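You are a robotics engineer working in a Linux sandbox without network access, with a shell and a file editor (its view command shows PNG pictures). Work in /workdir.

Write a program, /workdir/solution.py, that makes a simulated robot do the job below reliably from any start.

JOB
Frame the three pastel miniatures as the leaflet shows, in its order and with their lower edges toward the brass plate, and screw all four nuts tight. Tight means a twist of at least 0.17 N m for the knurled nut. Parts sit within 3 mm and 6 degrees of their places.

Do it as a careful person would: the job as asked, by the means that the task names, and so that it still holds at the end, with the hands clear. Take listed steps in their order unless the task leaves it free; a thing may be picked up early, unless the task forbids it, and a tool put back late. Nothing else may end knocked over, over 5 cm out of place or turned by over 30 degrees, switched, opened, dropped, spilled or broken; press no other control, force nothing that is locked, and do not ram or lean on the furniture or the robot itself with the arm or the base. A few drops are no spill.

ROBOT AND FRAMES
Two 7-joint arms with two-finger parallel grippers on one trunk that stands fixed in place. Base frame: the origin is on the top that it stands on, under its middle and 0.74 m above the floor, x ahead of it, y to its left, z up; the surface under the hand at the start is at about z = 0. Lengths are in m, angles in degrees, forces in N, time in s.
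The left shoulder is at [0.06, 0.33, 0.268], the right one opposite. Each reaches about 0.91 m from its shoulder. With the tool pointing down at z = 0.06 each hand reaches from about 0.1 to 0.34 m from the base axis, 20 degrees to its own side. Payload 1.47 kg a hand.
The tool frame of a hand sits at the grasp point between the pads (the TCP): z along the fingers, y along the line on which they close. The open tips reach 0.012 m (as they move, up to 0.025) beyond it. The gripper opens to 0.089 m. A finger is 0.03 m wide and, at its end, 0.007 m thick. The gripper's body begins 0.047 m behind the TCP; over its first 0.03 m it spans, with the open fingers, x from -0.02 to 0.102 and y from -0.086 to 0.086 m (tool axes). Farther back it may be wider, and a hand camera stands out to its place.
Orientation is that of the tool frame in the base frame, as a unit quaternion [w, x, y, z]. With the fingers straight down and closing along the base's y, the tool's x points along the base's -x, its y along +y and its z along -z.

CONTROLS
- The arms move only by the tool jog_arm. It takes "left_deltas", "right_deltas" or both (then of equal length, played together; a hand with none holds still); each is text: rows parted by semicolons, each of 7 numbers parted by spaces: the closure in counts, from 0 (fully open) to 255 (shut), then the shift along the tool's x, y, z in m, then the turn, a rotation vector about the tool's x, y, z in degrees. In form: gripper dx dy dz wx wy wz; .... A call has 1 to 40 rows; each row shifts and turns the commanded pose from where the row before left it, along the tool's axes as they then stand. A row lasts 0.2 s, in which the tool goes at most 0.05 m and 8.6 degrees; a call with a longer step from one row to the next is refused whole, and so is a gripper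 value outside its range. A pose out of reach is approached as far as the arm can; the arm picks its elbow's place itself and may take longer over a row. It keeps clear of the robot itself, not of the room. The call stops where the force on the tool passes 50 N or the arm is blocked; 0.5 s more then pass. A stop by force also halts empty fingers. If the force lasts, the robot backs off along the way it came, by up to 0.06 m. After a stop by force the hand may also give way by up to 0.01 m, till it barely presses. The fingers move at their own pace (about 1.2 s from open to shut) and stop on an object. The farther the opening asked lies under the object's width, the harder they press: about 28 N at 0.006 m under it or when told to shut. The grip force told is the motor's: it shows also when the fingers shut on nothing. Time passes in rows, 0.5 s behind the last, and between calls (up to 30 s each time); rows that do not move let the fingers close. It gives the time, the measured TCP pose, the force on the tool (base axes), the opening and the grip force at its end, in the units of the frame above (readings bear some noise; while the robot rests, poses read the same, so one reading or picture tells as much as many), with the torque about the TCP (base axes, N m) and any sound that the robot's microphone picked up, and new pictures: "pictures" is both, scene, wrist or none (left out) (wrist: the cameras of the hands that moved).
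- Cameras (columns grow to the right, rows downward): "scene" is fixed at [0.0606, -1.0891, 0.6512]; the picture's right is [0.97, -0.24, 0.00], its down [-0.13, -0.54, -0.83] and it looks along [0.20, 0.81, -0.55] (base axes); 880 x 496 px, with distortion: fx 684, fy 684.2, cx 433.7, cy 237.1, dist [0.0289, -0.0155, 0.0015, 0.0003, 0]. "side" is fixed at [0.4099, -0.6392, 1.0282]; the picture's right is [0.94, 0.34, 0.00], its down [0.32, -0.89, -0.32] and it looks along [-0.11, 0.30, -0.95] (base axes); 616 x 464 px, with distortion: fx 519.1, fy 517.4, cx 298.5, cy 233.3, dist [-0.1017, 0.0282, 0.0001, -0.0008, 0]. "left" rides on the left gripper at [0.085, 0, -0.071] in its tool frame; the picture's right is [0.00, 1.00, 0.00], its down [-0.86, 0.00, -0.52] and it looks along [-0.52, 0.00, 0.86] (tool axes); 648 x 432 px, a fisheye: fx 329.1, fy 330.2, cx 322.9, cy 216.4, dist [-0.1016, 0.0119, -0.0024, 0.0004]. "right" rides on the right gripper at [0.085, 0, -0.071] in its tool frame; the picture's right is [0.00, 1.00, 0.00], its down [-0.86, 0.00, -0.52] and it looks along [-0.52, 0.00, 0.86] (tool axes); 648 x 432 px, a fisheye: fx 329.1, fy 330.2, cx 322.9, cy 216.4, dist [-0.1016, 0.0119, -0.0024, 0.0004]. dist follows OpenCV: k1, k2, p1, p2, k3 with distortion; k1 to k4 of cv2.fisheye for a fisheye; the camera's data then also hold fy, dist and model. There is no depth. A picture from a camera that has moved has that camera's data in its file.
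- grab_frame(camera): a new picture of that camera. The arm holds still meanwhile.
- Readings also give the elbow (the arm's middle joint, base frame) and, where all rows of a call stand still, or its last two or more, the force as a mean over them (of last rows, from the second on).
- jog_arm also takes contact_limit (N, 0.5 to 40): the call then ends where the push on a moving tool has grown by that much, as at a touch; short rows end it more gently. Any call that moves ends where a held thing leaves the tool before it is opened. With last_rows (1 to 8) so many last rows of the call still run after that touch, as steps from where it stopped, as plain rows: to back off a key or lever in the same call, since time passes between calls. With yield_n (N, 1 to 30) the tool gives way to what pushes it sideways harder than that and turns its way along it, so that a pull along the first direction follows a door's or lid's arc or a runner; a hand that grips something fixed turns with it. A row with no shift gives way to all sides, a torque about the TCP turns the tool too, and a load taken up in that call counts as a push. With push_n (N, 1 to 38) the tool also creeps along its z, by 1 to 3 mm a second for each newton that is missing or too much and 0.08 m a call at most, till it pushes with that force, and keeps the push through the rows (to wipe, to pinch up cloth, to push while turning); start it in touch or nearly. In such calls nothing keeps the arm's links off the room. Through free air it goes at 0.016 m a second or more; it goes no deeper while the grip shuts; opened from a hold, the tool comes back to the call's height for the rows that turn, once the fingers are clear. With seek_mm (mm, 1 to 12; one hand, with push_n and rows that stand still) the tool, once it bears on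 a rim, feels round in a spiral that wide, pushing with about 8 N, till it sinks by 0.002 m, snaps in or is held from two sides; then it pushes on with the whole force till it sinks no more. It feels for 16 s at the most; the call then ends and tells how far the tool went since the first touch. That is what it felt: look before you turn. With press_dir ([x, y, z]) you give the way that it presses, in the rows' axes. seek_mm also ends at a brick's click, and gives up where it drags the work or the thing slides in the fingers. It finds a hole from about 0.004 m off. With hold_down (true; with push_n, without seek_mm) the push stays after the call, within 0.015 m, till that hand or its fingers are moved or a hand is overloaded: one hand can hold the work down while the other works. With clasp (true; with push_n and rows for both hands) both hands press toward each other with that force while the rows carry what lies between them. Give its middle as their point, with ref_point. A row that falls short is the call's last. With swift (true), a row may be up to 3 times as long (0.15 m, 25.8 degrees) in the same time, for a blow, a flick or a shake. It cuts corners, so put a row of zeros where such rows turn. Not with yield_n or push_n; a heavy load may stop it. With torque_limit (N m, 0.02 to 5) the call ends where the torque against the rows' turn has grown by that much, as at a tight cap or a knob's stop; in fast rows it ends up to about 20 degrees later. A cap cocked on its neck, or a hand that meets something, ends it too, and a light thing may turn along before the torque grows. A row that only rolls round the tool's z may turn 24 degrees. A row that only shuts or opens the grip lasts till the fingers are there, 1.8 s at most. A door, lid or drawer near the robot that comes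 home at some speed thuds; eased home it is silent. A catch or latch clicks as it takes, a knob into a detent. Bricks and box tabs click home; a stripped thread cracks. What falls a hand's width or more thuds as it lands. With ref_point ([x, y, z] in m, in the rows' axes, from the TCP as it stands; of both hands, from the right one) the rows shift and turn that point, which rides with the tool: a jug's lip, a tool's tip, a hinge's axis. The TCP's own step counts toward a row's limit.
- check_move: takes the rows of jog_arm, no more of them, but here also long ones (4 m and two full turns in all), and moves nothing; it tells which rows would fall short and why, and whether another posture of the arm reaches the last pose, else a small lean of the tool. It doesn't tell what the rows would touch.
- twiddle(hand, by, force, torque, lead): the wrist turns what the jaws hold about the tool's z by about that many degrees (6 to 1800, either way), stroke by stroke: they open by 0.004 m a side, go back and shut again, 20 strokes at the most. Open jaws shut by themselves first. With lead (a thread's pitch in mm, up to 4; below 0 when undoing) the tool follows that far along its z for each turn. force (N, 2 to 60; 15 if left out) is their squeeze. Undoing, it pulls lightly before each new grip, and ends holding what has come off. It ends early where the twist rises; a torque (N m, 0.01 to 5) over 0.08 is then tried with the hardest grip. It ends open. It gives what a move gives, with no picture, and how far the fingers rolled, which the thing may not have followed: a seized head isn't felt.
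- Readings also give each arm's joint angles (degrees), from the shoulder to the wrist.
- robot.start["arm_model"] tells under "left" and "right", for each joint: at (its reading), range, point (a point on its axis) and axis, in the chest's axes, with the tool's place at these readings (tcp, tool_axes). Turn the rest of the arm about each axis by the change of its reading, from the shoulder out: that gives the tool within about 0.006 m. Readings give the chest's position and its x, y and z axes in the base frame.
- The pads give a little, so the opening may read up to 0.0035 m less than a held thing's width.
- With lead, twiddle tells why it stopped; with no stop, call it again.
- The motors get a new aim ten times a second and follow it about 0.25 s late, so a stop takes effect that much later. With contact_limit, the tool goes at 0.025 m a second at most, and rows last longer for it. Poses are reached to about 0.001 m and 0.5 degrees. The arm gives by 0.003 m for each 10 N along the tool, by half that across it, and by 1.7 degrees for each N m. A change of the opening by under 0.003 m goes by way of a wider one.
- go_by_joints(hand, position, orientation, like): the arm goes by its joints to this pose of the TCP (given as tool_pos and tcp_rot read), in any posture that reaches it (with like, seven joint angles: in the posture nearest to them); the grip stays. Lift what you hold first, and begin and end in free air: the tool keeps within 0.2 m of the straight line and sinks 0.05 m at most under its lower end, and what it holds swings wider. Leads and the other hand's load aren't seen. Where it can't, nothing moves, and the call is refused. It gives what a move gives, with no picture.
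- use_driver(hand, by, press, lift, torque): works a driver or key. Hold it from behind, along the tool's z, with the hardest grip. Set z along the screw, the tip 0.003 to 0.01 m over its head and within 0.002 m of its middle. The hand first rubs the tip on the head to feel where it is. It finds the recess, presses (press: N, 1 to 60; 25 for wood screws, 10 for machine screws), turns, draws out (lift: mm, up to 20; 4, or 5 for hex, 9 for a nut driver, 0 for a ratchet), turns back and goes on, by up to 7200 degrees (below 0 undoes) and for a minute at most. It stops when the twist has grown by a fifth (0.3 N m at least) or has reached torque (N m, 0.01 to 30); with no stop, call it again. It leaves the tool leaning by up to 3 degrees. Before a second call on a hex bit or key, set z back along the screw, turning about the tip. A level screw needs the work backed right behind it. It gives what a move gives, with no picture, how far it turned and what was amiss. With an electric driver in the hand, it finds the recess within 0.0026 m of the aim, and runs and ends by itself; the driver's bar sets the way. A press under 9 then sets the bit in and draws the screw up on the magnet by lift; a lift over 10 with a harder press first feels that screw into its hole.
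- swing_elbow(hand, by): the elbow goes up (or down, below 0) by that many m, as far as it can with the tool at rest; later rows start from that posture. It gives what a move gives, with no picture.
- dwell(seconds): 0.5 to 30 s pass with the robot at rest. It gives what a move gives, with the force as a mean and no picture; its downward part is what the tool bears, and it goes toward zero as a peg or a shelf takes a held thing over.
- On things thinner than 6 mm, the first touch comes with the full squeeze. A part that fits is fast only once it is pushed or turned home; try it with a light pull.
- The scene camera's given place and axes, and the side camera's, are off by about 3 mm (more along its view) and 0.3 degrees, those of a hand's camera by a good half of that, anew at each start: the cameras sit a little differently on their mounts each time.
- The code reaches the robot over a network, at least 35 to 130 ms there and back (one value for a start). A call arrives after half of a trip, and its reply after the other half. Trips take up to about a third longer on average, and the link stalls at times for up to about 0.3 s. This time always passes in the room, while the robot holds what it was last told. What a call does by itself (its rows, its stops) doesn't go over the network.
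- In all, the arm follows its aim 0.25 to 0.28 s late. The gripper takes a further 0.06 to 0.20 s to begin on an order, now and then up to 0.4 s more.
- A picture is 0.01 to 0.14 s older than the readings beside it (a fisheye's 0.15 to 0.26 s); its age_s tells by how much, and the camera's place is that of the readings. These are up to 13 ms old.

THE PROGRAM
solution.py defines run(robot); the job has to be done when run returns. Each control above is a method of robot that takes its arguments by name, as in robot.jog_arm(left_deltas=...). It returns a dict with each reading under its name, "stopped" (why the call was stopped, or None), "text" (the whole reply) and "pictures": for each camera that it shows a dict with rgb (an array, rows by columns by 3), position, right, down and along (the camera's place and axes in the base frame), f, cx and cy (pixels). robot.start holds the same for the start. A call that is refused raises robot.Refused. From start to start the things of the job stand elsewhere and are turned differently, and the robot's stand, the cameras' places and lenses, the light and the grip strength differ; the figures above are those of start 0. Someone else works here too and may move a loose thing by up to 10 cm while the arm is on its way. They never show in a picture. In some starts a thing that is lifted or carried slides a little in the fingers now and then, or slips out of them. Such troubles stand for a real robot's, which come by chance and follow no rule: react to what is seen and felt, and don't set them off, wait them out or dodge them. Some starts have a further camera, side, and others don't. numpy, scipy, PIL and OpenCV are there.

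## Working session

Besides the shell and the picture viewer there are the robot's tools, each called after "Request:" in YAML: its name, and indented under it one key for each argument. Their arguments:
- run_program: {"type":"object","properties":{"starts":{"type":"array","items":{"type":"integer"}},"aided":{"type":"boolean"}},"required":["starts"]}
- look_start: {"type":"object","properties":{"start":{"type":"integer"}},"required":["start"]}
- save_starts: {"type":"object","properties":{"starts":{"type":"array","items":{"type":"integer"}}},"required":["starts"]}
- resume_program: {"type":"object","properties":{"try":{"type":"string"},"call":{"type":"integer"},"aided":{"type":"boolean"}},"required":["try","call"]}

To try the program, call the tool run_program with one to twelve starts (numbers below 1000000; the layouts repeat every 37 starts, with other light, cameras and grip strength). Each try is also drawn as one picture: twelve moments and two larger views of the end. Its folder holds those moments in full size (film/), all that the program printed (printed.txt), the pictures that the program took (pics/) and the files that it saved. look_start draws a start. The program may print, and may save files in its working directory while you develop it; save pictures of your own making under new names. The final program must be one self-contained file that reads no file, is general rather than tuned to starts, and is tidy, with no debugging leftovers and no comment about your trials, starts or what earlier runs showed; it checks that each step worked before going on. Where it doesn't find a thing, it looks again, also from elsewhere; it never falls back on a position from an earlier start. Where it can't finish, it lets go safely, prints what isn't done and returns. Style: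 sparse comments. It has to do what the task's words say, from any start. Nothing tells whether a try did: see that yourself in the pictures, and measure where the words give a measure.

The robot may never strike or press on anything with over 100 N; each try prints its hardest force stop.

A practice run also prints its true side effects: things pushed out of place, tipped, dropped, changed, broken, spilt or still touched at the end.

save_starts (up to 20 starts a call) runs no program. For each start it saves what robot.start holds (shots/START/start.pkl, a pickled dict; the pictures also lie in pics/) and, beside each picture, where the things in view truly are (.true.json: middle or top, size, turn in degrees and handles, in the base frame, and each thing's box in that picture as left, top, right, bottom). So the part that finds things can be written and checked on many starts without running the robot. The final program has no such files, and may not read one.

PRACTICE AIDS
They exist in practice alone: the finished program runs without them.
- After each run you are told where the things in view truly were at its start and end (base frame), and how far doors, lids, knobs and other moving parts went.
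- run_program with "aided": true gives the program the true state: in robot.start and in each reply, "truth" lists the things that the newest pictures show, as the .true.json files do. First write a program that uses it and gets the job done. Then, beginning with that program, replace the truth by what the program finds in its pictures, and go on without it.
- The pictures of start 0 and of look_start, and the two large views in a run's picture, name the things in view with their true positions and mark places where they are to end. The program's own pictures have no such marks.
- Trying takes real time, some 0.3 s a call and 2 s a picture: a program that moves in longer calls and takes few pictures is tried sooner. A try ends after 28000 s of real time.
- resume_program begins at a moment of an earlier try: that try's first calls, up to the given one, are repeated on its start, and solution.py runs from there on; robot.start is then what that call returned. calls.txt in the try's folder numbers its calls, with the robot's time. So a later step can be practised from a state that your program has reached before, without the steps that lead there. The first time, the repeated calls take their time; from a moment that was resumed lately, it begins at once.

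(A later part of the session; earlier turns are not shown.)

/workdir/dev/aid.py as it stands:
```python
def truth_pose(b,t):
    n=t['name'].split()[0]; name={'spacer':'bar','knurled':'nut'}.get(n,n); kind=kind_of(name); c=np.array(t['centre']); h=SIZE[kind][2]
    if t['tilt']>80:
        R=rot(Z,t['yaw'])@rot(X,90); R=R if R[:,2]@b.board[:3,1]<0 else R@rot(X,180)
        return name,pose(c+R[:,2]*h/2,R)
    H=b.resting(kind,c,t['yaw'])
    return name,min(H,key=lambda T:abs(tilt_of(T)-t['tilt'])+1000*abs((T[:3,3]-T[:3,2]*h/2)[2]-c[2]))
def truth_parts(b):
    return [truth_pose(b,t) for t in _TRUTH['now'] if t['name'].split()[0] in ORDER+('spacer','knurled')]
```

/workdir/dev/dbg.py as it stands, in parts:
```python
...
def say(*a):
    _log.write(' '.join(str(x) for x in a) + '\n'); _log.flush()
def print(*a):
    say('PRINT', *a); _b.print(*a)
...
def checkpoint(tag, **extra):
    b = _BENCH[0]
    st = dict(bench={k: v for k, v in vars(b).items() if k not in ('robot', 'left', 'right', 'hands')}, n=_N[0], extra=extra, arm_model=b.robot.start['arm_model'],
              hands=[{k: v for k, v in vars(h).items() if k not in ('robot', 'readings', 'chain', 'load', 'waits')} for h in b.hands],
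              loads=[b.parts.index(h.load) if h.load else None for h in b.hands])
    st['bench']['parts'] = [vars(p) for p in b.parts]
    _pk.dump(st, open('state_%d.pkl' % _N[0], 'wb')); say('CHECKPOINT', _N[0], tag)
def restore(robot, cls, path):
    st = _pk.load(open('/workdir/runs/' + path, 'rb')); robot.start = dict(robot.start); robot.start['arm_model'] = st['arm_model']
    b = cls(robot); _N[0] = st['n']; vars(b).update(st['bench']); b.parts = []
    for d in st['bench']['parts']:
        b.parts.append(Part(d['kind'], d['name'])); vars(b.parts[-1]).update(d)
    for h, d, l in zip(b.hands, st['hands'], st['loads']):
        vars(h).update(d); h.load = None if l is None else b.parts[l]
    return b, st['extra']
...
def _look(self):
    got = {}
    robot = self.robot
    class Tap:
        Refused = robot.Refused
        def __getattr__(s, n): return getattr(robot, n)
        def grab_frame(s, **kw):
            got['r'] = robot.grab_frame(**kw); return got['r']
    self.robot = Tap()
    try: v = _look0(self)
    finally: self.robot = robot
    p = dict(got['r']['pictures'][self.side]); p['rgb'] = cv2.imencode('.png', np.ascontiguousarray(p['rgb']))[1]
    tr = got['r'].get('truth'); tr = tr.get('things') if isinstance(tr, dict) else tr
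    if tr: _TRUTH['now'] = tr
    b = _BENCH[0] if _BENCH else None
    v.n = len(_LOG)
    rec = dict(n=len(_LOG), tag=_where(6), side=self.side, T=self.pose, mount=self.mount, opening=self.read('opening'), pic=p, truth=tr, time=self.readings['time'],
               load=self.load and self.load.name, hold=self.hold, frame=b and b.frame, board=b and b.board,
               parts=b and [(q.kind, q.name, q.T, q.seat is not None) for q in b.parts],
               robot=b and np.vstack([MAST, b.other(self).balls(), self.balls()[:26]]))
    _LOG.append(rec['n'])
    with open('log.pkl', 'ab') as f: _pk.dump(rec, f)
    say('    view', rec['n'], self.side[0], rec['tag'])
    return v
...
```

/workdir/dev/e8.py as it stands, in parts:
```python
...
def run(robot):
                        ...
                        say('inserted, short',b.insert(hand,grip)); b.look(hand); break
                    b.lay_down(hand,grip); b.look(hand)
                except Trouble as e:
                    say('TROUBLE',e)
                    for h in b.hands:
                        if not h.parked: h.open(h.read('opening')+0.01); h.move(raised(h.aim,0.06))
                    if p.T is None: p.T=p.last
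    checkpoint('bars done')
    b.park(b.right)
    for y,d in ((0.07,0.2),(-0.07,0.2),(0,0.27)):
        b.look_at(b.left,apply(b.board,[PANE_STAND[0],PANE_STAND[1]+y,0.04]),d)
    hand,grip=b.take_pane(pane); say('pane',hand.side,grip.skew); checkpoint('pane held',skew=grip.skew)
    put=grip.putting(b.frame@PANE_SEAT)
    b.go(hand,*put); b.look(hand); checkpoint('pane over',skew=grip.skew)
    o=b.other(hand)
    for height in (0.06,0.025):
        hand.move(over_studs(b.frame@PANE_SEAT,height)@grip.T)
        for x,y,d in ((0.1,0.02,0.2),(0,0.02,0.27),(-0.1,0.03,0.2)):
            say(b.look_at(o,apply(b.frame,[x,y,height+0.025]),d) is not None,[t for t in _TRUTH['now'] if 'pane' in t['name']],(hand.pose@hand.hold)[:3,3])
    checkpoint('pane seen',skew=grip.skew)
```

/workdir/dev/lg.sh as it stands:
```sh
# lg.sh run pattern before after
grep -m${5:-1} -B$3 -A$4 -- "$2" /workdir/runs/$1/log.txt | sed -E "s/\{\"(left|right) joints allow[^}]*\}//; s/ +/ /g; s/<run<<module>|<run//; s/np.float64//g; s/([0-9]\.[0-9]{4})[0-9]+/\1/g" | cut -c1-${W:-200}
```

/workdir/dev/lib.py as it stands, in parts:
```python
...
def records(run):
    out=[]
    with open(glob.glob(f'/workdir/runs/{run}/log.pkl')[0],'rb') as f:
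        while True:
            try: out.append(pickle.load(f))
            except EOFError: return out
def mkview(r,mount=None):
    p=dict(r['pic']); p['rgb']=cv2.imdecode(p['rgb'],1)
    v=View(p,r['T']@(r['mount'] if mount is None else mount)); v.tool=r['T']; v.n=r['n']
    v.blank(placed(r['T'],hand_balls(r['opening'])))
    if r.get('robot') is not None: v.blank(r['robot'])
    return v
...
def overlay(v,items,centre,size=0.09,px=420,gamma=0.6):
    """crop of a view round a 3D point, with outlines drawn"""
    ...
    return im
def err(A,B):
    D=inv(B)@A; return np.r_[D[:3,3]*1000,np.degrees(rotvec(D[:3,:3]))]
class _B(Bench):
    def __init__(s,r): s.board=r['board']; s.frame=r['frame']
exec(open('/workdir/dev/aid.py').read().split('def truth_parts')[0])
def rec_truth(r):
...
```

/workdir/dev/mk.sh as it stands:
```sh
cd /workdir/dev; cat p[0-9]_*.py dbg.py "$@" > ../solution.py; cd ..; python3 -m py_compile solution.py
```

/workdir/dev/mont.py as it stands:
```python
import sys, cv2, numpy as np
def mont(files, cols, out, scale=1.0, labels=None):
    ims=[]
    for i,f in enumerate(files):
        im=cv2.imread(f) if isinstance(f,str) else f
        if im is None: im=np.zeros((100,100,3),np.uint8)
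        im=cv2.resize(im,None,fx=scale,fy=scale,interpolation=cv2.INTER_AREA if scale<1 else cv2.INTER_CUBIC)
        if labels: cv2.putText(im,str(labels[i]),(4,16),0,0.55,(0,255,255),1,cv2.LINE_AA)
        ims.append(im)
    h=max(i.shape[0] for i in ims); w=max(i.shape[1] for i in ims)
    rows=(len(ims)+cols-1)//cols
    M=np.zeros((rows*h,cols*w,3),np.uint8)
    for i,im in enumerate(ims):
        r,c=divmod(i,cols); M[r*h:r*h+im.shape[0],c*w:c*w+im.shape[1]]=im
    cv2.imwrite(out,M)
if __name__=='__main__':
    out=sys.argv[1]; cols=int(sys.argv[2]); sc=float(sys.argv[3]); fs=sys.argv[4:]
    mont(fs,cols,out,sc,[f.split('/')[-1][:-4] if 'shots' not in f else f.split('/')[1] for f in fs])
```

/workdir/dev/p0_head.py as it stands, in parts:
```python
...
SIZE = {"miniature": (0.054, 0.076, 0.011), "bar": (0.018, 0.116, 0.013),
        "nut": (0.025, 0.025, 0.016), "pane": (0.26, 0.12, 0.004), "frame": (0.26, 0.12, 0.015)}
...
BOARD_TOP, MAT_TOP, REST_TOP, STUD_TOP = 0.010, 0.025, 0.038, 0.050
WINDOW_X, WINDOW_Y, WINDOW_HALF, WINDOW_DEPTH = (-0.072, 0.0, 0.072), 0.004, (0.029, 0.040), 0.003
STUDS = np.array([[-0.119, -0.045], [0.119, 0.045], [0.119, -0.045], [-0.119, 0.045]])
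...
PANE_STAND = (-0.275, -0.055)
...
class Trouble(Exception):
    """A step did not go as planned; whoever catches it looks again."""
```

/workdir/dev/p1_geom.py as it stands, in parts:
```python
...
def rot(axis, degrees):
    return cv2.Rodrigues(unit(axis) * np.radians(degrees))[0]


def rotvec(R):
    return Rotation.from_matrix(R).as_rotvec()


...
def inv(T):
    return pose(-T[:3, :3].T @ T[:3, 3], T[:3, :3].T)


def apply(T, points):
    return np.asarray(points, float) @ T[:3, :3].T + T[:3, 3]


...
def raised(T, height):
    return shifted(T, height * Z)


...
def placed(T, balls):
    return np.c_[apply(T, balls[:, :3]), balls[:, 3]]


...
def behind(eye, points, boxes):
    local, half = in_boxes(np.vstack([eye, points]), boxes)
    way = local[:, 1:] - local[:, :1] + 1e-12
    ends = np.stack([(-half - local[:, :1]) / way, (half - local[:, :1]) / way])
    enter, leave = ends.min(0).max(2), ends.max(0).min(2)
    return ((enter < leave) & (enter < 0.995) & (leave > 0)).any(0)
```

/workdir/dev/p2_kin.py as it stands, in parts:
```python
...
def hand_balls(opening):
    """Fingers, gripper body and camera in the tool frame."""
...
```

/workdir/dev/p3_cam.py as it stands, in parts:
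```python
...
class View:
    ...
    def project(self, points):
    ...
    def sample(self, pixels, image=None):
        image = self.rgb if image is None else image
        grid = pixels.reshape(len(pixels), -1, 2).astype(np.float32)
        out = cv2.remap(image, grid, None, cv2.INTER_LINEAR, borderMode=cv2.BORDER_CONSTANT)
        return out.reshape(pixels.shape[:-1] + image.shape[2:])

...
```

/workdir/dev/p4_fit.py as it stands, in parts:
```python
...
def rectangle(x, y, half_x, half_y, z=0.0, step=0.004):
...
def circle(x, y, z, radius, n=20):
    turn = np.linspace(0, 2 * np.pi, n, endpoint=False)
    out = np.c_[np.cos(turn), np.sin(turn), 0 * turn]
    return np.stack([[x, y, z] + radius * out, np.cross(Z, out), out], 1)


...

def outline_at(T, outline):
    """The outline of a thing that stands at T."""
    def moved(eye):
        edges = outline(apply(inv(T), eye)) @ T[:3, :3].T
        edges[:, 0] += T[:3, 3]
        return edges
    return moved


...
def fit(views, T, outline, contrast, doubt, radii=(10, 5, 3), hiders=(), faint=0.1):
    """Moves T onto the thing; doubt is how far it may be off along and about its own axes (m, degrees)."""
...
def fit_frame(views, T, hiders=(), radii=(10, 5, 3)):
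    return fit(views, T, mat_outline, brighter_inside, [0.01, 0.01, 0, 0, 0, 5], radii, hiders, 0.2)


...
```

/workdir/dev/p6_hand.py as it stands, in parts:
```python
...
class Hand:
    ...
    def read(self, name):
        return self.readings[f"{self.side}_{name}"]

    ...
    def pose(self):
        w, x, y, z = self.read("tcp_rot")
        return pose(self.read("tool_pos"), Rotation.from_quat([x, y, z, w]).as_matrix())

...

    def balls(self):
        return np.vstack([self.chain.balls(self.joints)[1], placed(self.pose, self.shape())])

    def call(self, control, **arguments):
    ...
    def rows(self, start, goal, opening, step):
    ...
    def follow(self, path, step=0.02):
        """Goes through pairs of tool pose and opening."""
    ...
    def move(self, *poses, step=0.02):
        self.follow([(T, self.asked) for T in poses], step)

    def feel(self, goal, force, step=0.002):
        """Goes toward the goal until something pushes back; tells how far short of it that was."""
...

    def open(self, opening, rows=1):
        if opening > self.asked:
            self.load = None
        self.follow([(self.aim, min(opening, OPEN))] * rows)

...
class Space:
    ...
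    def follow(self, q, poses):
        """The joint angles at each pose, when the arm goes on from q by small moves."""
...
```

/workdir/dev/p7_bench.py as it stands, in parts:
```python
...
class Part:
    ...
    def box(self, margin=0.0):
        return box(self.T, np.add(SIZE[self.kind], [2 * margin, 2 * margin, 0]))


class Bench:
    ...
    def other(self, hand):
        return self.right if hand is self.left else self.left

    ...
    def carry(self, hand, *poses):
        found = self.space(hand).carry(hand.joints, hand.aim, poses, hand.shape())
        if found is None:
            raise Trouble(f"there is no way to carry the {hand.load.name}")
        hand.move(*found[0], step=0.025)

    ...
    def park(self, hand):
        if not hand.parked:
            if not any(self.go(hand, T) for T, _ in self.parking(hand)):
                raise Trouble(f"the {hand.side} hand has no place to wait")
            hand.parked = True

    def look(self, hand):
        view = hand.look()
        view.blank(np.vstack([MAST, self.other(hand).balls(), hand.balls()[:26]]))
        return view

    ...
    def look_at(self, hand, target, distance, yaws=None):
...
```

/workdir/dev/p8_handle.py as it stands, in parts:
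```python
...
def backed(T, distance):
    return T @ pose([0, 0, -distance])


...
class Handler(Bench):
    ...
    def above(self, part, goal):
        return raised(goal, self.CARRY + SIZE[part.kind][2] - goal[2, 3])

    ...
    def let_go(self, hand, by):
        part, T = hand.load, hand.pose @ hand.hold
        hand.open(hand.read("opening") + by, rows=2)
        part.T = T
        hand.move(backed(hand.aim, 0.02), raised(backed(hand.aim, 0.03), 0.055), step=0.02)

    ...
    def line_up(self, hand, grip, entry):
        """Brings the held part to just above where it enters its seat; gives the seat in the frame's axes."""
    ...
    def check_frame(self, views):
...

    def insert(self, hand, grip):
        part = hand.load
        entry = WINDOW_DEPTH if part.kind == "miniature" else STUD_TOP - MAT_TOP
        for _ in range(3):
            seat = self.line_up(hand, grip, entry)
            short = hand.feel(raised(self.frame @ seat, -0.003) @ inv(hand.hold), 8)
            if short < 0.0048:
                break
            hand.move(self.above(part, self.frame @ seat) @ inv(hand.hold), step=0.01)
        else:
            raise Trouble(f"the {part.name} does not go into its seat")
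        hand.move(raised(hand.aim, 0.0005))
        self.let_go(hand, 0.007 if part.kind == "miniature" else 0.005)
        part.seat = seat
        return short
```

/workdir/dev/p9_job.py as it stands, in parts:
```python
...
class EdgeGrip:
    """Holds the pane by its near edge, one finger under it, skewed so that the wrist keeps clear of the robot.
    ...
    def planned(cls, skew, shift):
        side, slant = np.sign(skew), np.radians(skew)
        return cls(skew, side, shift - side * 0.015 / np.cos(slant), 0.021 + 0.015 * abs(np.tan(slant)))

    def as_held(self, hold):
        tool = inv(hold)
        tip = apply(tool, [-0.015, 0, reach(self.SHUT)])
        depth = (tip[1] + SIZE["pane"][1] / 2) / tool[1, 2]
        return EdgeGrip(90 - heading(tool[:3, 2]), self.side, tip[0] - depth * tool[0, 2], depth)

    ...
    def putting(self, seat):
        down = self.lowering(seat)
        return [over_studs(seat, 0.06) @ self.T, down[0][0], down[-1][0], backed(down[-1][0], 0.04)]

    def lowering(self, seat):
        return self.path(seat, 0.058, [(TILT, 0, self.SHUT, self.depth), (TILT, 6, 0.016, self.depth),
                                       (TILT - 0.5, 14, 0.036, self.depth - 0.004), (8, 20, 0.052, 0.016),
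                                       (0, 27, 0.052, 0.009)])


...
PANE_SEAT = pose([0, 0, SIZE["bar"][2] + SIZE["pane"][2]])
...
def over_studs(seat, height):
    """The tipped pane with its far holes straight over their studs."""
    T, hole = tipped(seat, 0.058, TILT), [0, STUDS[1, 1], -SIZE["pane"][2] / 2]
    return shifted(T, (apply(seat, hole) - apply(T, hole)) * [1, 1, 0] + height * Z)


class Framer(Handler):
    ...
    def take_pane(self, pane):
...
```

View /workdir/v/a.png

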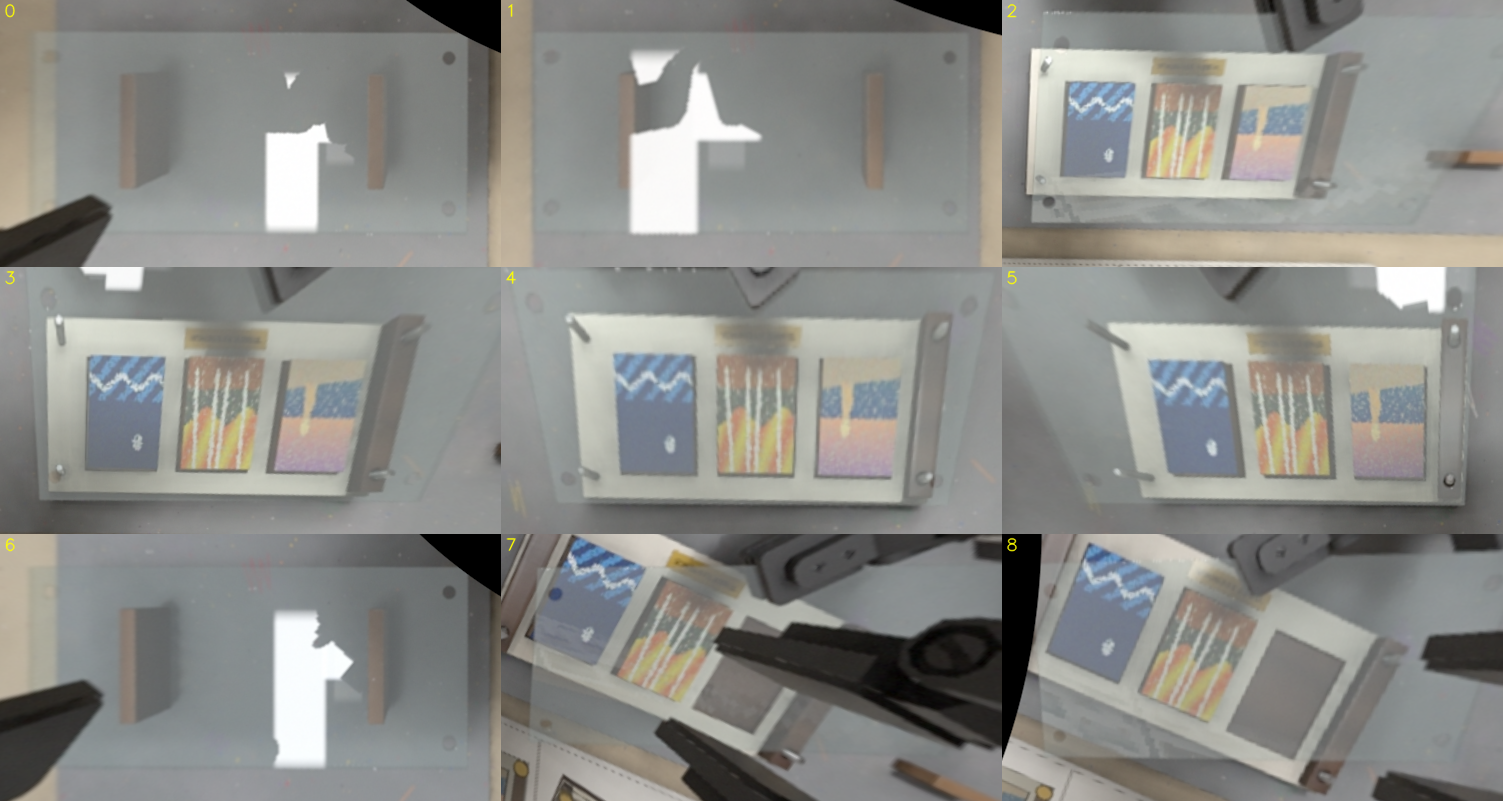

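```bash
cd /workdir && cat > /tmp/d.py <<'E'
exec(open('/workdir/dev/lib.py').read())
for row,(run,i) in enumerate((('010_start1',45),('010_start4',52))):
    r=records(run)[i]; v=mkview(r); t=[t for t in r['truth'] if 'pane' in t['name']][0]
    T=pose(np.array(t['centre'])+[0,0,.002],rot(Z,t['yaw']))
    for k,(a,b,along) in enumerate((([0,0.06,0],Y,X),([0,-0.06,0],-Y,X),([0.13,0,0],X,Y),([-0.13,0,0],-X,Y))):
        s=np.linspace(-0.006,0.006,17); u=np.linspace(-0.02,0.02,40)+(0.09 if k<2 else 0)
        P=np.array(a)+s[:,None,None]*b+u[None,:,None]*along
        im=v.sample(v.project(apply(T,P))).mean(1)
        e=apply(inv(T),v.eye)-a
        print(run,i,k,'bottom edge at %.1f'%((e@b)/e[2]*4),'in',im[0].round(),'out',im[-1].round())
        print('   L  ',im.mean(1).round().astype(int)); print('   G-R',(im[:,1]-im[:,0]).round().astype(int))
E
python3 /tmp/d.py
```

```text
010_start1 45 0 bottom edge at -0.3 in [93. 96. 92.] out [66. 65. 62.]
   L   [94 94 94 94 94 94 94 93 83 68 63 64 64 64 64 64 64]
   G-R [ 3  3  3  2  2  2  2  2  1  0 -1 -2 -1 -1 -1 -1 -2]
010_start1 45 1 bottom edge at -2.2 in [130. 135. 133.] out [131. 131. 131.]
   L   [133 133 134 134 133 130 127 127 128 129 129 130 130 130 131 131 131]
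   G-R [6 6 6 6 6 6 5 3 2 1 0 0 0 0 0 0 0]
010_start1 45 2 bottom edge at -0.7 in [94. 97. 94.] out [66. 65. 62.]
   L   [95 95 94 94 95 95 95 90 77 66 64 64 64 64 64 64 64]
   G-R [ 3  3  3  3  3  3  3  2  1  0 -1 -1 -1 -1 -1 -1 -1]
010_start1 45 3 bottom edge at -4.8 in [139. 134. 116.] out [147. 129. 104.]
   L   [130 129 128 127 124 122 121 121 122 124 125 127 127 127 127 127 127]
   G-R [ -5  -5  -5  -5  -6  -7  -8  -9 -10 -12 -13 -15 -16 -17 -17 -17 -17]
010_start4 52 0 bottom edge at -0.5 in [61. 65. 64.] out [43. 43. 42.]
   L   [64 64 64 64 64 64 64 63 52 42 42 42 42 42 42 42 43]
   G-R [4 4 4 4 5 4 4 4 2 1 1 1 1 1 1 1 1]
010_start4 52 1 bottom edge at -2.0 in [88. 96. 95.] out [86. 89. 90.]
   L   [93 93 93 93 93 92 89 88 89 89 89 89 89 89 88 88 88]
   G-R [8 8 8 8 8 8 7 6 5 4 3 3 3 4 4 4 4]
010_start4 52 2 bottom edge at -0.4 in [60. 64. 63.] out [40. 41. 40.]
   L   [62 62 62 62 62 62 62 61 48 38 39 39 39 39 40 40 41]
   G-R [4 4 4 4 4 4 4 4 3 1 1 1 1 1 1 1 1]
010_start4 52 3 bottom edge at -5.0 in [48. 47. 40.] out [46. 42. 34.]
   L   [45 45 45 44 44 43 42 42 42 43 44 44 43 43 42 41 40]
   G-R [-1 -1 -1 -1 -1 -1 -2 -2 -2 -3 -3 -3 -3 -3 -4 -4 -4]
```

```bash
cd /workdir && cat > /tmp/d.py <<'E'
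exec(open('/workdir/dev/lib.py').read())
def pane_edges(r=0.0039):
    return np.vstack([rectangle(0,0,0.13,0.06)]+[circle(x,y,0,r,12)*[[1],[1],[-1]] for x,y in STUDS])
PE=pane_edges()
def outl(T,frame):
    B=[box(inv(T)@raised(frame,0.004),np.add(SIZE['frame'],0.005))] if frame is not None else None
    def f(eye):
        return PE if B is None else PE[~behind(eye,eye+2*(PE[:,0]-eye),B)]
    return f
ims=[]
for run,sets in (('010_start1',((45,46,47),)),('010_start0',((49,50,51),)),('010_start4',((52,53,54),))):
    R=records(run)
    for idx in sets:
        V=[mkview(R[i]) for i in idx]; T0=R[idx[0]]['board']@pose([*PANE_STAND,0.042],rot(Z,-90))
        for vs in [V]+[[v] for v in V]:
            T,su=fit(vs,T0,outl(T0,None),brighter_inside,[.01,.01,0,0,0,5],(10,5,3),faint=0.04); print(run,len(vs),'%.2f'%su,err(T,T0))
R=records('010_start1'); hold=R[48]['hold']; 
import re
grip=EdgeGrip.planned(-35,0)
for idx,h in (((49,50,51),0.06),((52,53,54),0.025)):
    r=R[idx[0]]; V=[mkview(R[i]) for i in idx]; F=r['frame']; T0=over_studs(F@PANE_SEAT,h)
    for vs in [V]+[[v] for v in V]:
        T,su=fit(vs,T0,outl(T0,F),brighter_inside,[.01,.01,.002,1.5,1,5],(20,10,5,3),faint=0.04); 
        F2,s2=fit_frame(vs,F,[box(F@pose([-0.119,0,0.013]),(0.02,0.118,0.013))]+[box(F@pose([x,0.004,0.008]),(0.056,0.078,0.011)) for x in WINDOW_X],(5,3))
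        print(idx,len(vs),'%.2f'%su,err(T,T0),'frame %.2f'%s2,err(F2,F)[[0,1,5]])
        if len(vs)==3:
            ims+=[overlay(v,[(T,outl(T0,F),(0,0,255))],T[:3,3],0.3,620,0.8) for v in V]
mont(ims,3,'/workdir/v/a.png',0.85,list(range(len(ims))))
E
python3 /tmp/d.py;  cat /tmp/p1.txt | sed -E 's/\[rest[^]]*\]//' | grep -oE "^[0-9]+ |pane:[^ ]*|[a-z]+:NONE" | tr '\n' ' '
```

```text
010_start1 3 0.47 [ 0.253 -0.378 -0.    -0.    -0.     0.117]
010_start1 1 0.56 [ 0.332 -0.182 -0.     0.     0.    -0.089]
010_start1 1 0.53 [-0.741 -1.007 -0.    -0.     0.     0.602]
010_start1 1 0.58 [ 1.089 -0.369 -0.    -0.     0.     0.025]
010_start0 3 0.42 [ 0.083 -0.476 -0.    -0.    -0.     0.114]
010_start0 1 0.45 [ 0.169 -1.474 -0.    -0.     0.    -0.657]
010_start0 1 0.63 [-1.791 -0.849 -0.     0.     0.     0.322]
010_start0 1 0.45 [ 0.251 -0.013 -0.    -0.    -0.     0.062]
010_start4 3 0.41 [ 0.326 -0.144 -0.    -0.     0.    -0.032]
010_start4 1 0.46 [ 0.33  -0.603 -0.    -0.     0.    -0.326]
010_start4 1 0.66 [-1.535 -1.506 -0.    -0.     0.     0.211]
010_start4 1 0.55 [ 0.512 -0.425 -0.    -0.     0.     0.397]
(49, 50, 51) 3 0.84 [ 1.732  7.274 -0.781 -0.515 -0.206  0.787] frame 0.92 [-1.201  0.682  0.228]
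(49, 50, 51) 1 0.85 [ 1.427  6.837 -0.946 -0.238 -0.186  1.026] frame 0.97 [-1.17   0.48   0.233]
(49, 50, 51) 1 0.00 [0. 0. 0. 0. 0. 0.] frame 1.00 [-0.829  0.615  0.194]
(49, 50, 51) 1 0.83 [ 1.884  7.124 -0.28   0.007 -0.031  0.688] frame 0.88 [-1.294  0.807  0.33 ]
(52, 53, 54) 3 0.80 [ 0.548  6.767  0.175  0.115 -0.172  0.795] frame 0.90 [-1.435  0.62   0.187]
(52, 53, 54) 1 0.76 [ 0.58   6.807 -0.099  0.052 -0.01   0.601] frame 0.93 [-1.511  0.311  0.35 ]
(52, 53, 54) 1 0.00 [0. 0. 0. 0. 0. 0.] frame 0.97 [-1.375  0.615  0.194]
(52, 53, 54) 1 0.92 [ 0.726  6.989 -0.253  0.114  0.114  0.905] frame 0.84 [-1.389  0.698  0.219]
0  pane:l20/180/-1 1  pane:l-10/0/1 2  pane:l20/180/-1 3  pane:l-10/0/1 4  pane:l10/180/-26 5  pane:r20/180/-1 6  pane:l-10/0/1 7  pane:l20/180/-1 8  pane:l20/180/-1 
```

View /workdir/v/a.png

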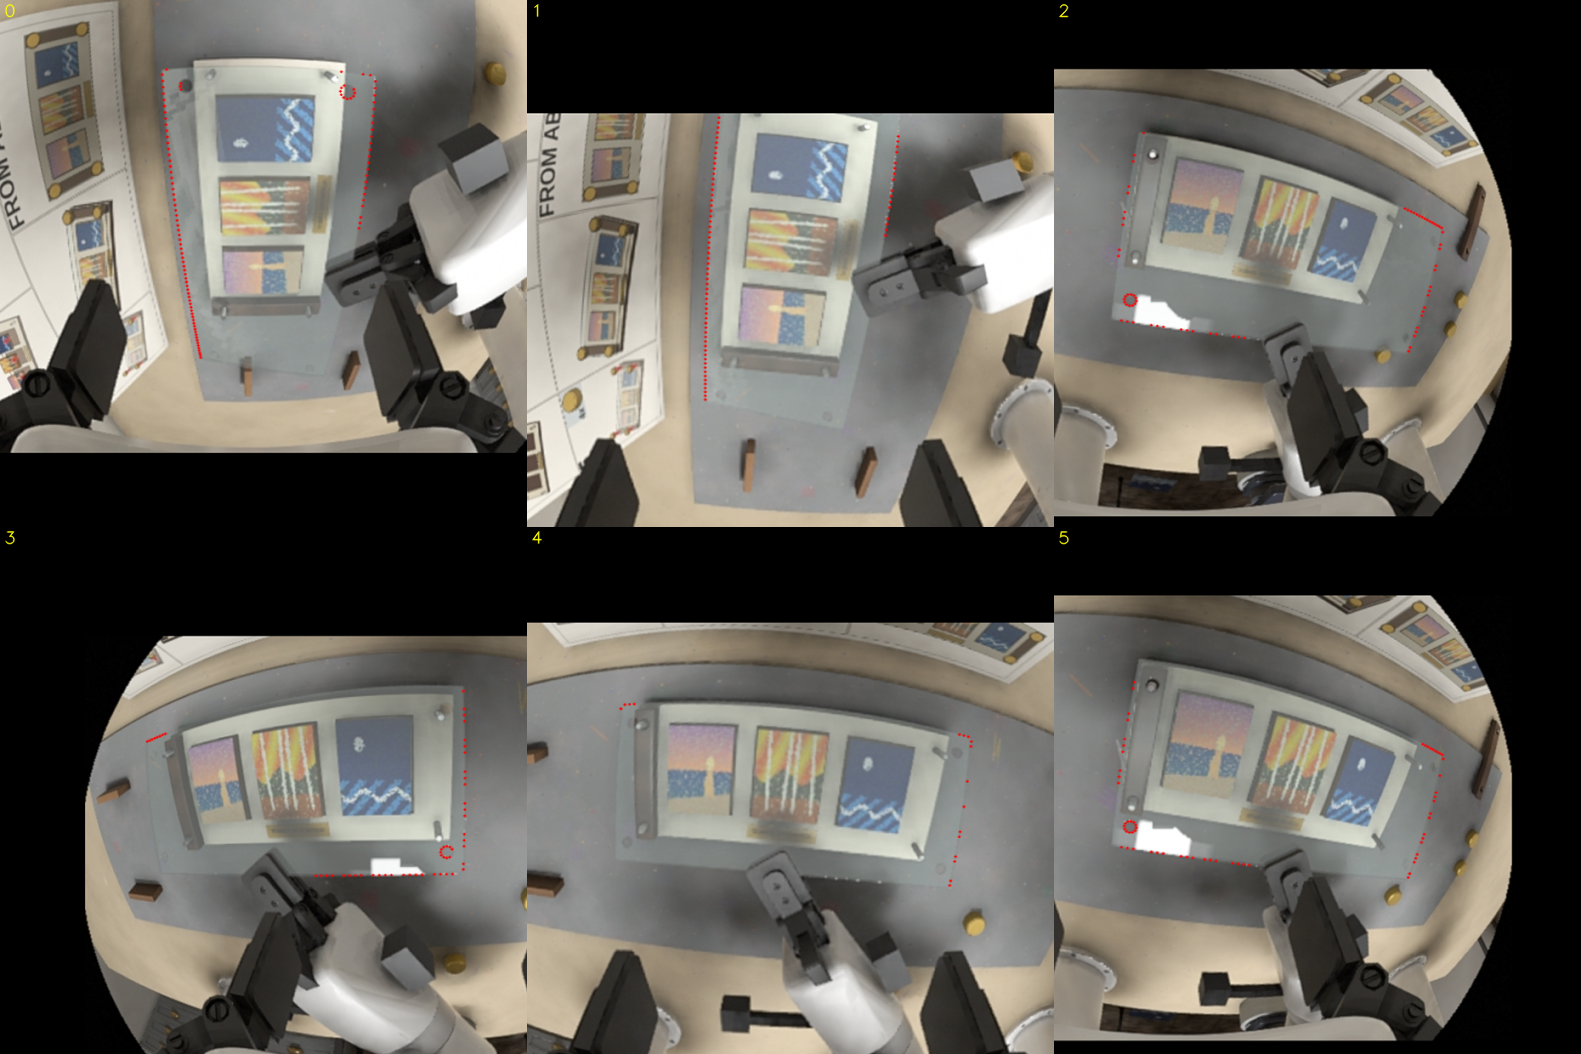

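```bash
cd /workdir && sh dev/lg.sh 010_start1 "#156 " 6 4; cat > dev/e9.py <<'E'
def run(robot):
    b,_=restore(robot,Framer,'010_start1/state_53.pkl'); h=b.left; h.aim=h.pose; h.asked=0.008; h.load=None
    row='231 0 0 0 0 0 0'
    def show(tag,r): print(tag,h.pose[:3,3],h.read('ft_force'),h.read('wrist_torque'),r['time'],r['stopped'],r['text'][:400].replace('\n',' | ') if tag!='d' else '')
    show('d',h.call('dwell',seconds=0.5))
    show('yield',h.call('jog_arm',left_deltas='; '.join([row]*15),push_n=6,yield_n=1))
    show('seek',h.call('jog_arm',left_deltas='; '.join([row]*3),push_n=8,seek_mm=2))
    b.look(h)
E
sh dev/mk.sh e9.py
```

```text
took left 0 0.5 True
 l go_ #149 201s [0.4281 0.2695 0.1094] o0.0181 F [0.4, -0.3, 0.4] [ 11 -7 -2 146 0 41 10] swing<go<line_up<insert
 view 37 l look<line_up<insert
 l jog #152 203s [0.4288 0.2672 0.0923] o0.0181 F [0.8, -0.1, 0.0] follow<move<line_up<insert
 view 38 l look<line_up<insert
 l jog #155 205s [0.4286 0.2681 0.0835] o0.0181 F [-0.2, -0.1, -0.6] follow<move<line_up<insert
 l jog #156 207s [0.4287 0.2681 0.0783] o0.0181 F [-0.5, 0.2, 0.2] TOUCH feel<insert
 l jog #157 208s [0.4286 0.2684 0.1106] o0.0181 F [-0.3, 0.7, -1.1] follow<move<insert
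 l go_ #158 209s [0.4286 0.2684 0.1103] o0.0181 F [0.5, 0.6, 0.5] [ 11 -8 -2 147 0 40 10] swing<go<line_up<insert
 view 39 l look<line_up<insert
 l jog #161 211s [0.4285 0.2684 0.0923] o0.0181 F [-0.3, 0.5, 0.2] follow<move<line_up<insert
```

Request:
resume_program:
  try: "010_start1"
  call: 156
  aided: true

```text
start 1: the program ran to its end; ended at 228 s after 5 calls; force stops 0; side effects: frame spacer0 is still touched; picture: runs/013_start1/film.png
truly, at the start (base frame, m): sunset miniature middle [0.173, -0.099, 0.006], turned -179.0 degrees; birch miniature middle [0.315, 0.2, 0.016], turned 178.0 degrees; moonlight miniature middle [0.187, 0.13, 0.011], turned -76.0 degrees; spacer bar middle [0.397, -0.07, 0.017], turned -39.0 degrees; spacer bar middle [0.524, -0.149, 0.016], turned -103.0 degrees; acrylic pane middle [0.373, 0.425, 0.04], turned 0.0 degrees; knurled nut middle [0.189, 0.001, 0.008], turned -73.0 degrees; knurled nut middle [0.408, -0.196, 0.018], turned -78.0 degrees; knurled nut middle [0.355, -0.211, 0.018], turned -29.0 degrees; knurled nut middle [0.297, -0.071, 0.018], turned 36.0 degrees; frame back middle [0.428, 0.15, 0.03], turned -90.0 degrees; framing work board middle [0.373, 0.15, 0.019], turned -90.0 degrees; leaflet middle [0.652, 0.167, 0.133], turned -90.0 degrees
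truly, at the end (base frame, m): sunset miniature middle [0.431, 0.221, 0.028], turned -91.0 degrees; birch miniature middle [0.431, 0.149, 0.028], turned -90.0 degrees; moonlight miniature middle [0.43, 0.077, 0.028], turned -90.0 degrees; spacer bar middle [0.428, 0.268, 0.032], turned -89.0 degrees; spacer bar middle [0.525, -0.149, 0.016], turned -103.0 degrees; acrylic pane middle [0.373, 0.425, 0.04], turned 0.0 degrees; knurled nut middle [0.189, 0.001, 0.008], turned -73.0 degrees; knurled nut middle [0.408, -0.196, 0.018], turned -78.0 degrees; knurled nut middle [0.355, -0.211, 0.018], turned -29.0 degrees; knurled nut middle [0.297, -0.071, 0.018], turned 36.0 degrees; frame back middle [0.426, 0.149, 0.03], turned -90.0 degrees; framing work board middle [0.373, 0.15, 0.019], turned -90.0 degrees; leaflet middle [0.652, 0.167, 0.133], turned -90.0 degrees
d [0.4283 0.2684 0.0783] [-0.3, 0.0, 0.4] [0.02, 0.02, -0.03] 206.7 None 
yield [0.4276 0.2687 0.0547] [-2.2, 0.2, 7.6] [-0.06, 0.14, -0.02] 210.3 None time: 210.3 | left_tool_pos: [0.4276, 0.2687, 0.0547] | left_tcp_rot: [0.001, 1.0, 0.001, 0.002] | left_ft_force: [-2.2, 0.2, 7.6] | left_mean force: [-0.61, 0.26, 2.4] | left_wrist_torque: [-0.06, 0.14, -0.02] | left_opening: 0.0179 | left_gripper_force: 25.1 | left_joint angles: [9.9, 1.1, -0.5, 149.1, 0.2, 29.6, 9.3] | left_elbow: [0.1186, 0.3203, 0.5603] | right_tool_pos: [-0.1185, -0.6421, 0.2798] | right_tcp_rot:
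seek [0.4275 0.2682 0.0545] [3.2, 4.7, 8.5] [0.04, 0.17, -0.26] 227.1 None time: 227.1 | left_tool_pos: [0.4275, 0.2682, 0.0545] | left_tcp_rot: [-0.001, 1.0, 0.005, 0.002] | left_ft_force: [3.2, 4.7, 8.5] | left_mean force: [-0.35, 0.85, 7.76] | left_wrist_torque: [0.04, 0.17, -0.26] | left_opening: 0.0179 | left_gripper_force: 25.3 | left_joint angles: [9.8, 1.1, -0.2, 149.1, -0.3, 29.5, 10.4] | left_elbow: [0.1193, 0.3178, 0.5577] | right_tool_pos: [-0.1186, -0.6421, 0.2798] | right_tcp_ro
```

```bash
cd /workdir && python3 - <<'E'
s=open('dev/p6_hand.py').read()
s=s.replace('''    def open(self, opening, rows=1):''','''    def press(self, force, rows):
        """Pushes straight down, giving way to all sides, so that a part finds its own way onto a stud."""
        self.call("jog_arm", push_n=force, yield_n=1, press_dir=(-self.aim[2, :3]).tolist(),
                  **{f"{self.side}_deltas": "; ".join(self.rows(self.aim, self.aim, self.asked, 0.02) * rows)})
        self.aim = self.pose

    def open(self, opening, rows=1):''')
s=s.replace('''    def balls(self):
        return np.vstack([self.chain.balls(self.joints)[1], placed(self.pose, self.shape())])''','''    def balls(self, opaque=False):
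        shape = hand_balls(self.read("opening")) if opaque and self.load and self.load.kind == "pane" else self.shape()
        return np.vstack([self.chain.balls(self.joints)[1], placed(self.pose, shape)])''')
open('dev/p6_hand.py','w').write(s)
s=open('dev/p7_bench.py').read()
s=s.replace("self.other(hand).balls(), hand.balls()[:26]]))","self.other(hand).balls(opaque=True), hand.balls()[:26]]))")
open('dev/p7_bench.py','w').write(s)
s=open('dev/dbg.py').read()
s=s.replace("b.other(self).balls(), self","b.other(self).balls(True), self")
open('dev/dbg.py','w').write(s)

s=open('dev/p4_fit.py').read()
s=s.replace('''def outline_at(T, outline):''','''PANE_EDGES = np.vstack([rectangle(0, 0, *np.array(SIZE["pane"][:2]) / 2)]
                       + [circle(*stud, 0, 0.0039, 12) * [[1], [1], [-1]] for stud in STUDS])


def pane_outline(frame):
    """The pane's edges, but for those that show against the frame, whose pose is given in the pane's axes."""
    backdrop = [box(raised(frame, 0.004), np.add(SIZE["frame"], 0.005))]
    return lambda eye: PANE_EDGES[~behind(eye, eye + 2 * (PANE_EDGES[:, 0] - eye), backdrop)]


def outline_at(T, outline):''')
open('dev/p4_fit.py','w').write(s)

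s=open('dev/p8_handle.py').read()
a=s.index("    def insert(self, hand, grip):")
s=s[:a]+'''    def insert(self, hand, grip):
        part = hand.load
        entry = WINDOW_DEPTH if part.kind == "miniature" else STUD_TOP - MAT_TOP
        for _ in range(3):
            seat = self.line_up(hand, grip, entry)
            goal = self.frame @ seat @ inv(hand.hold)
            hand.feel(raised(goal, -0.003), 6)
            if part.kind == "bar" and hand.pose[2, 3] - goal[2, 3] > 0.0018:
                hand.press(6, 18)
            if hand.pose[2, 3] - goal[2, 3] < 0.0018:
                break
            hand.move(self.above(part, self.frame @ seat) @ inv(hand.hold), step=0.01)
        else:
            raise Trouble(f"the {part.name} does not go into its seat")
        hand.move(raised(hand.aim, 0.0005))
        self.let_go(hand, 0.007 if part.kind == "miniature" else 0.005)
        part.seat = seat
'''
open('dev/p8_handle.py','w').write(s)

s=open('dev/p9_job.py').read()
s+='''
    def watch_pane(self, hand, corners):
        """The other hand measures the held pane and the frame in the same pictures."""
        T, watcher = hand.pose @ hand.hold, self.other(hand)
        views = [self.look_at(watcher, apply(T, [x, y, 0]), distance) for x, y, distance in corners]
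        views = [view for view in views if view]
        self.check_frame(views)
        outline = pane_outline(inv(T) @ self.frame)
        T, support = fit(views, T, outline, brighter_inside, [0.01, 0.01, 0.002, 1.5, 1, 5], (20, 10, 5, 3), faint=0.04)
        say('watch',len(views),support,err(T,hand.pose@hand.hold))
        if support < 0.5:
            raise Trouble("the pane cannot be made out in the fingers")
        hand.hold = inv(hand.pose) @ T

    def lay_pane(self, hand, grip):
        pane = hand.load
        self.carry(hand, *grip.putting(self.frame @ PANE_SEAT))
        self.watch_pane(hand, [(0.1, 0.03, 0.19), (-0.1, 0.03, 0.19)])
        hand.move(over_studs(self.frame @ PANE_SEAT, 0.016) @ inv(hand.hold), step=0.015)
        self.watch_pane(hand, [(-0.11, 0.05, 0.16), (0.11, 0.05, 0.16)])
        seat = self.frame @ PANE_SEAT
        hand.move(over_studs(seat, 0.014) @ inv(hand.hold))
        checkpoint('pane lined up',skew=grip.skew)
        say('short',hand.feel(over_studs(seat, -0.001) @ inv(hand.hold), 4))
        self.look(self.other(hand))
        checkpoint('pane on far studs',skew=grip.skew)
        down = grip.as_held(hand.hold).lowering(seat)
        hand.load = None
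        hand.follow(down)
        self.look(self.other(hand))
        hand.move(backed(hand.aim, 0.04), raised(backed(hand.aim, 0.05), 0.04), step=0.01)
        pane.T, pane.seat = seat, PANE_SEAT
'''
open('dev/p9_job.py','w').write(s)
open('dev/dbg.py','a').write('''def err(A,B):
    D=inv(B)@A; return np.r_[D[:3,3]*1000,np.degrees(rotvec(D[:3,:3]))].round(2)
def tell(*words):
    say('   TRUTH',[(t['name'][:7],t['centre'],t['yaw'],t['tilt']) for t in _TRUTH.get('now',[]) if any(w in t['name'] for w in words)])
''')
s=open('dev/e8.py').read()
a=s.index("    b.park(b.right)")
s=s[:a]+'''    hand,grip=b.take_pane(pane); say('pane',hand.side,grip.skew); checkpoint('pane held',skew=grip.skew)
    b.lay_pane(hand,grip); b.look(b.other(hand)); tell('pane','back'); checkpoint('pane laid')
'''
open('dev/e8.py','w').write(s)
E
sh dev/mk.sh aid.py e8.py; cat /tmp/p1.txt | cut -c1-150
```

```text
0 6.7s [30, -120] sun:r2.5 pane:l20/180/-1 nut:rS1.7
1 3.7s [120, -50] pane:l-10/0/1
2 12.2s [30, -120] sun:r2.5 pane:l20/180/-1 nut:rS1.7
3 3.9s [120, -50] bir:l0.5x pane:l-10/0/1
4 13.7s [30, -120] sun:r1.7 bir:r1.7 bar:r1.7 pane:l10/180/-26 [rest nut 31/34 0.7] nut:rS1.5
5 3.5s [-80, -120] bir:r1.3 bar:r1.7 pane:r20/180/-1
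6 4.3s [120, -50] pane:l-10/0/1 [rest nut 33/36 0.9] nut:rS1.5
7 5.2s [40, -120] bir:r1.7 pane:l20/180/-1
8 5.3s [30, -120] bir:rS3.3 pane:l20/180/-1
9 8.9s [30, -120] bar:lS2.8 pane:l20/180/-1 nut:rS1.7
10 5.4s [40, -120] pane:l20/180/-1 [rest nut 35/40 0.1] nut:rS3.7
11 5.4s [120, -50] bir:l1.4x moo:l2.2x pane:l-10/0/1 nut:lS6.3
12 5.2s [-80, -120] bar:r1.7 pane:r20/180/-1 [rest nut 37/42 0.3] nut:rS3.7
13 6.2s [30, -120] bir:r1.4 moo:r0.5x pane:l20/180/-1 nut:lS1.7
14 7.5s [40, -120] sun:r1.3 moo:rS3.5 pane:l20/180/-1
15 6.8s [30, -120] bir:r1.7 moo:r1.7 pane:l20/180/-1 [rest nut 37/42 0.3] nut:lS2.5
16 8.4s [30, -120] moo:r1.7 pane:l20/180/-1 nut:rS1.8
17 9.2s [40, -120] pane:l20/180/-1 nut:rS2.5 nut:rS1.7
18 7.9s [30, -120] pane:l20/180/-1 nut:rS1.7 nut:rS0.5
19 3.6s [120, -50] pane:l-10/0/1 nut:lS1.7
20 9.4s [30, -120] sun:rS3.5 moo:r0.5x pane:l20/180/-1 [rest nut 31/34 0.7] nut:rS0.5
21 5.0s [30, -120] sun:r2.5 moo:r1.4 pane:l20/180/-1
22 6.9s [30, -120] pane:l20/180/-1 nut:lS0.5
23 3.4s [-80, -120] pane:r20/180/-1 nut:rS0.5
24 3.3s [120, -50] moo:l1.3 pane:l-10/0/1
25 4.6s [30, -120] sun:r1.8 bir:r0.5x pane:l20/180/-1
26 13.8s [-80, -120] sun:r1.3x bar:r1.4 pane:r10/180/-13 nut:rS1.7
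27 5.6s [-80, -120] pane:r20/180/-1 nut:rS0.5 nut:rS4.8
28 9.1s [-80, -120] bar:r1.4 bar:r1.4 pane:r20/180/-1 nut:rS1.7
29 12.7s [30, -120] moo:lS3.5 pane:l20/180/-1 nut:rS1.7
30 9.1s [30, -120] bir:r1.3 moo:r1.7 pane:l20/180/-1 nut:rS1.7 nut:rS1.7
31 10.5s [-80, -120] bar:r1.4 pane:r20/180/11 nut:rS1.7
32 4.0s [120, -50] sun:l2.7 pane:l-10/0/1
33 2.9s [120, -30] moo:l0.5x pane:l-35/0/2
34 16.0s [40, -120] moo:r1.8 pane:l20/180/-1 nut:rS1.7
35 3.9s [20, -120] pane:l28/180/-2
36 10.2s [30, -120] sun:r2.7 moo:r1.7 pane:l20/180/-1 nut:lS1.8
```

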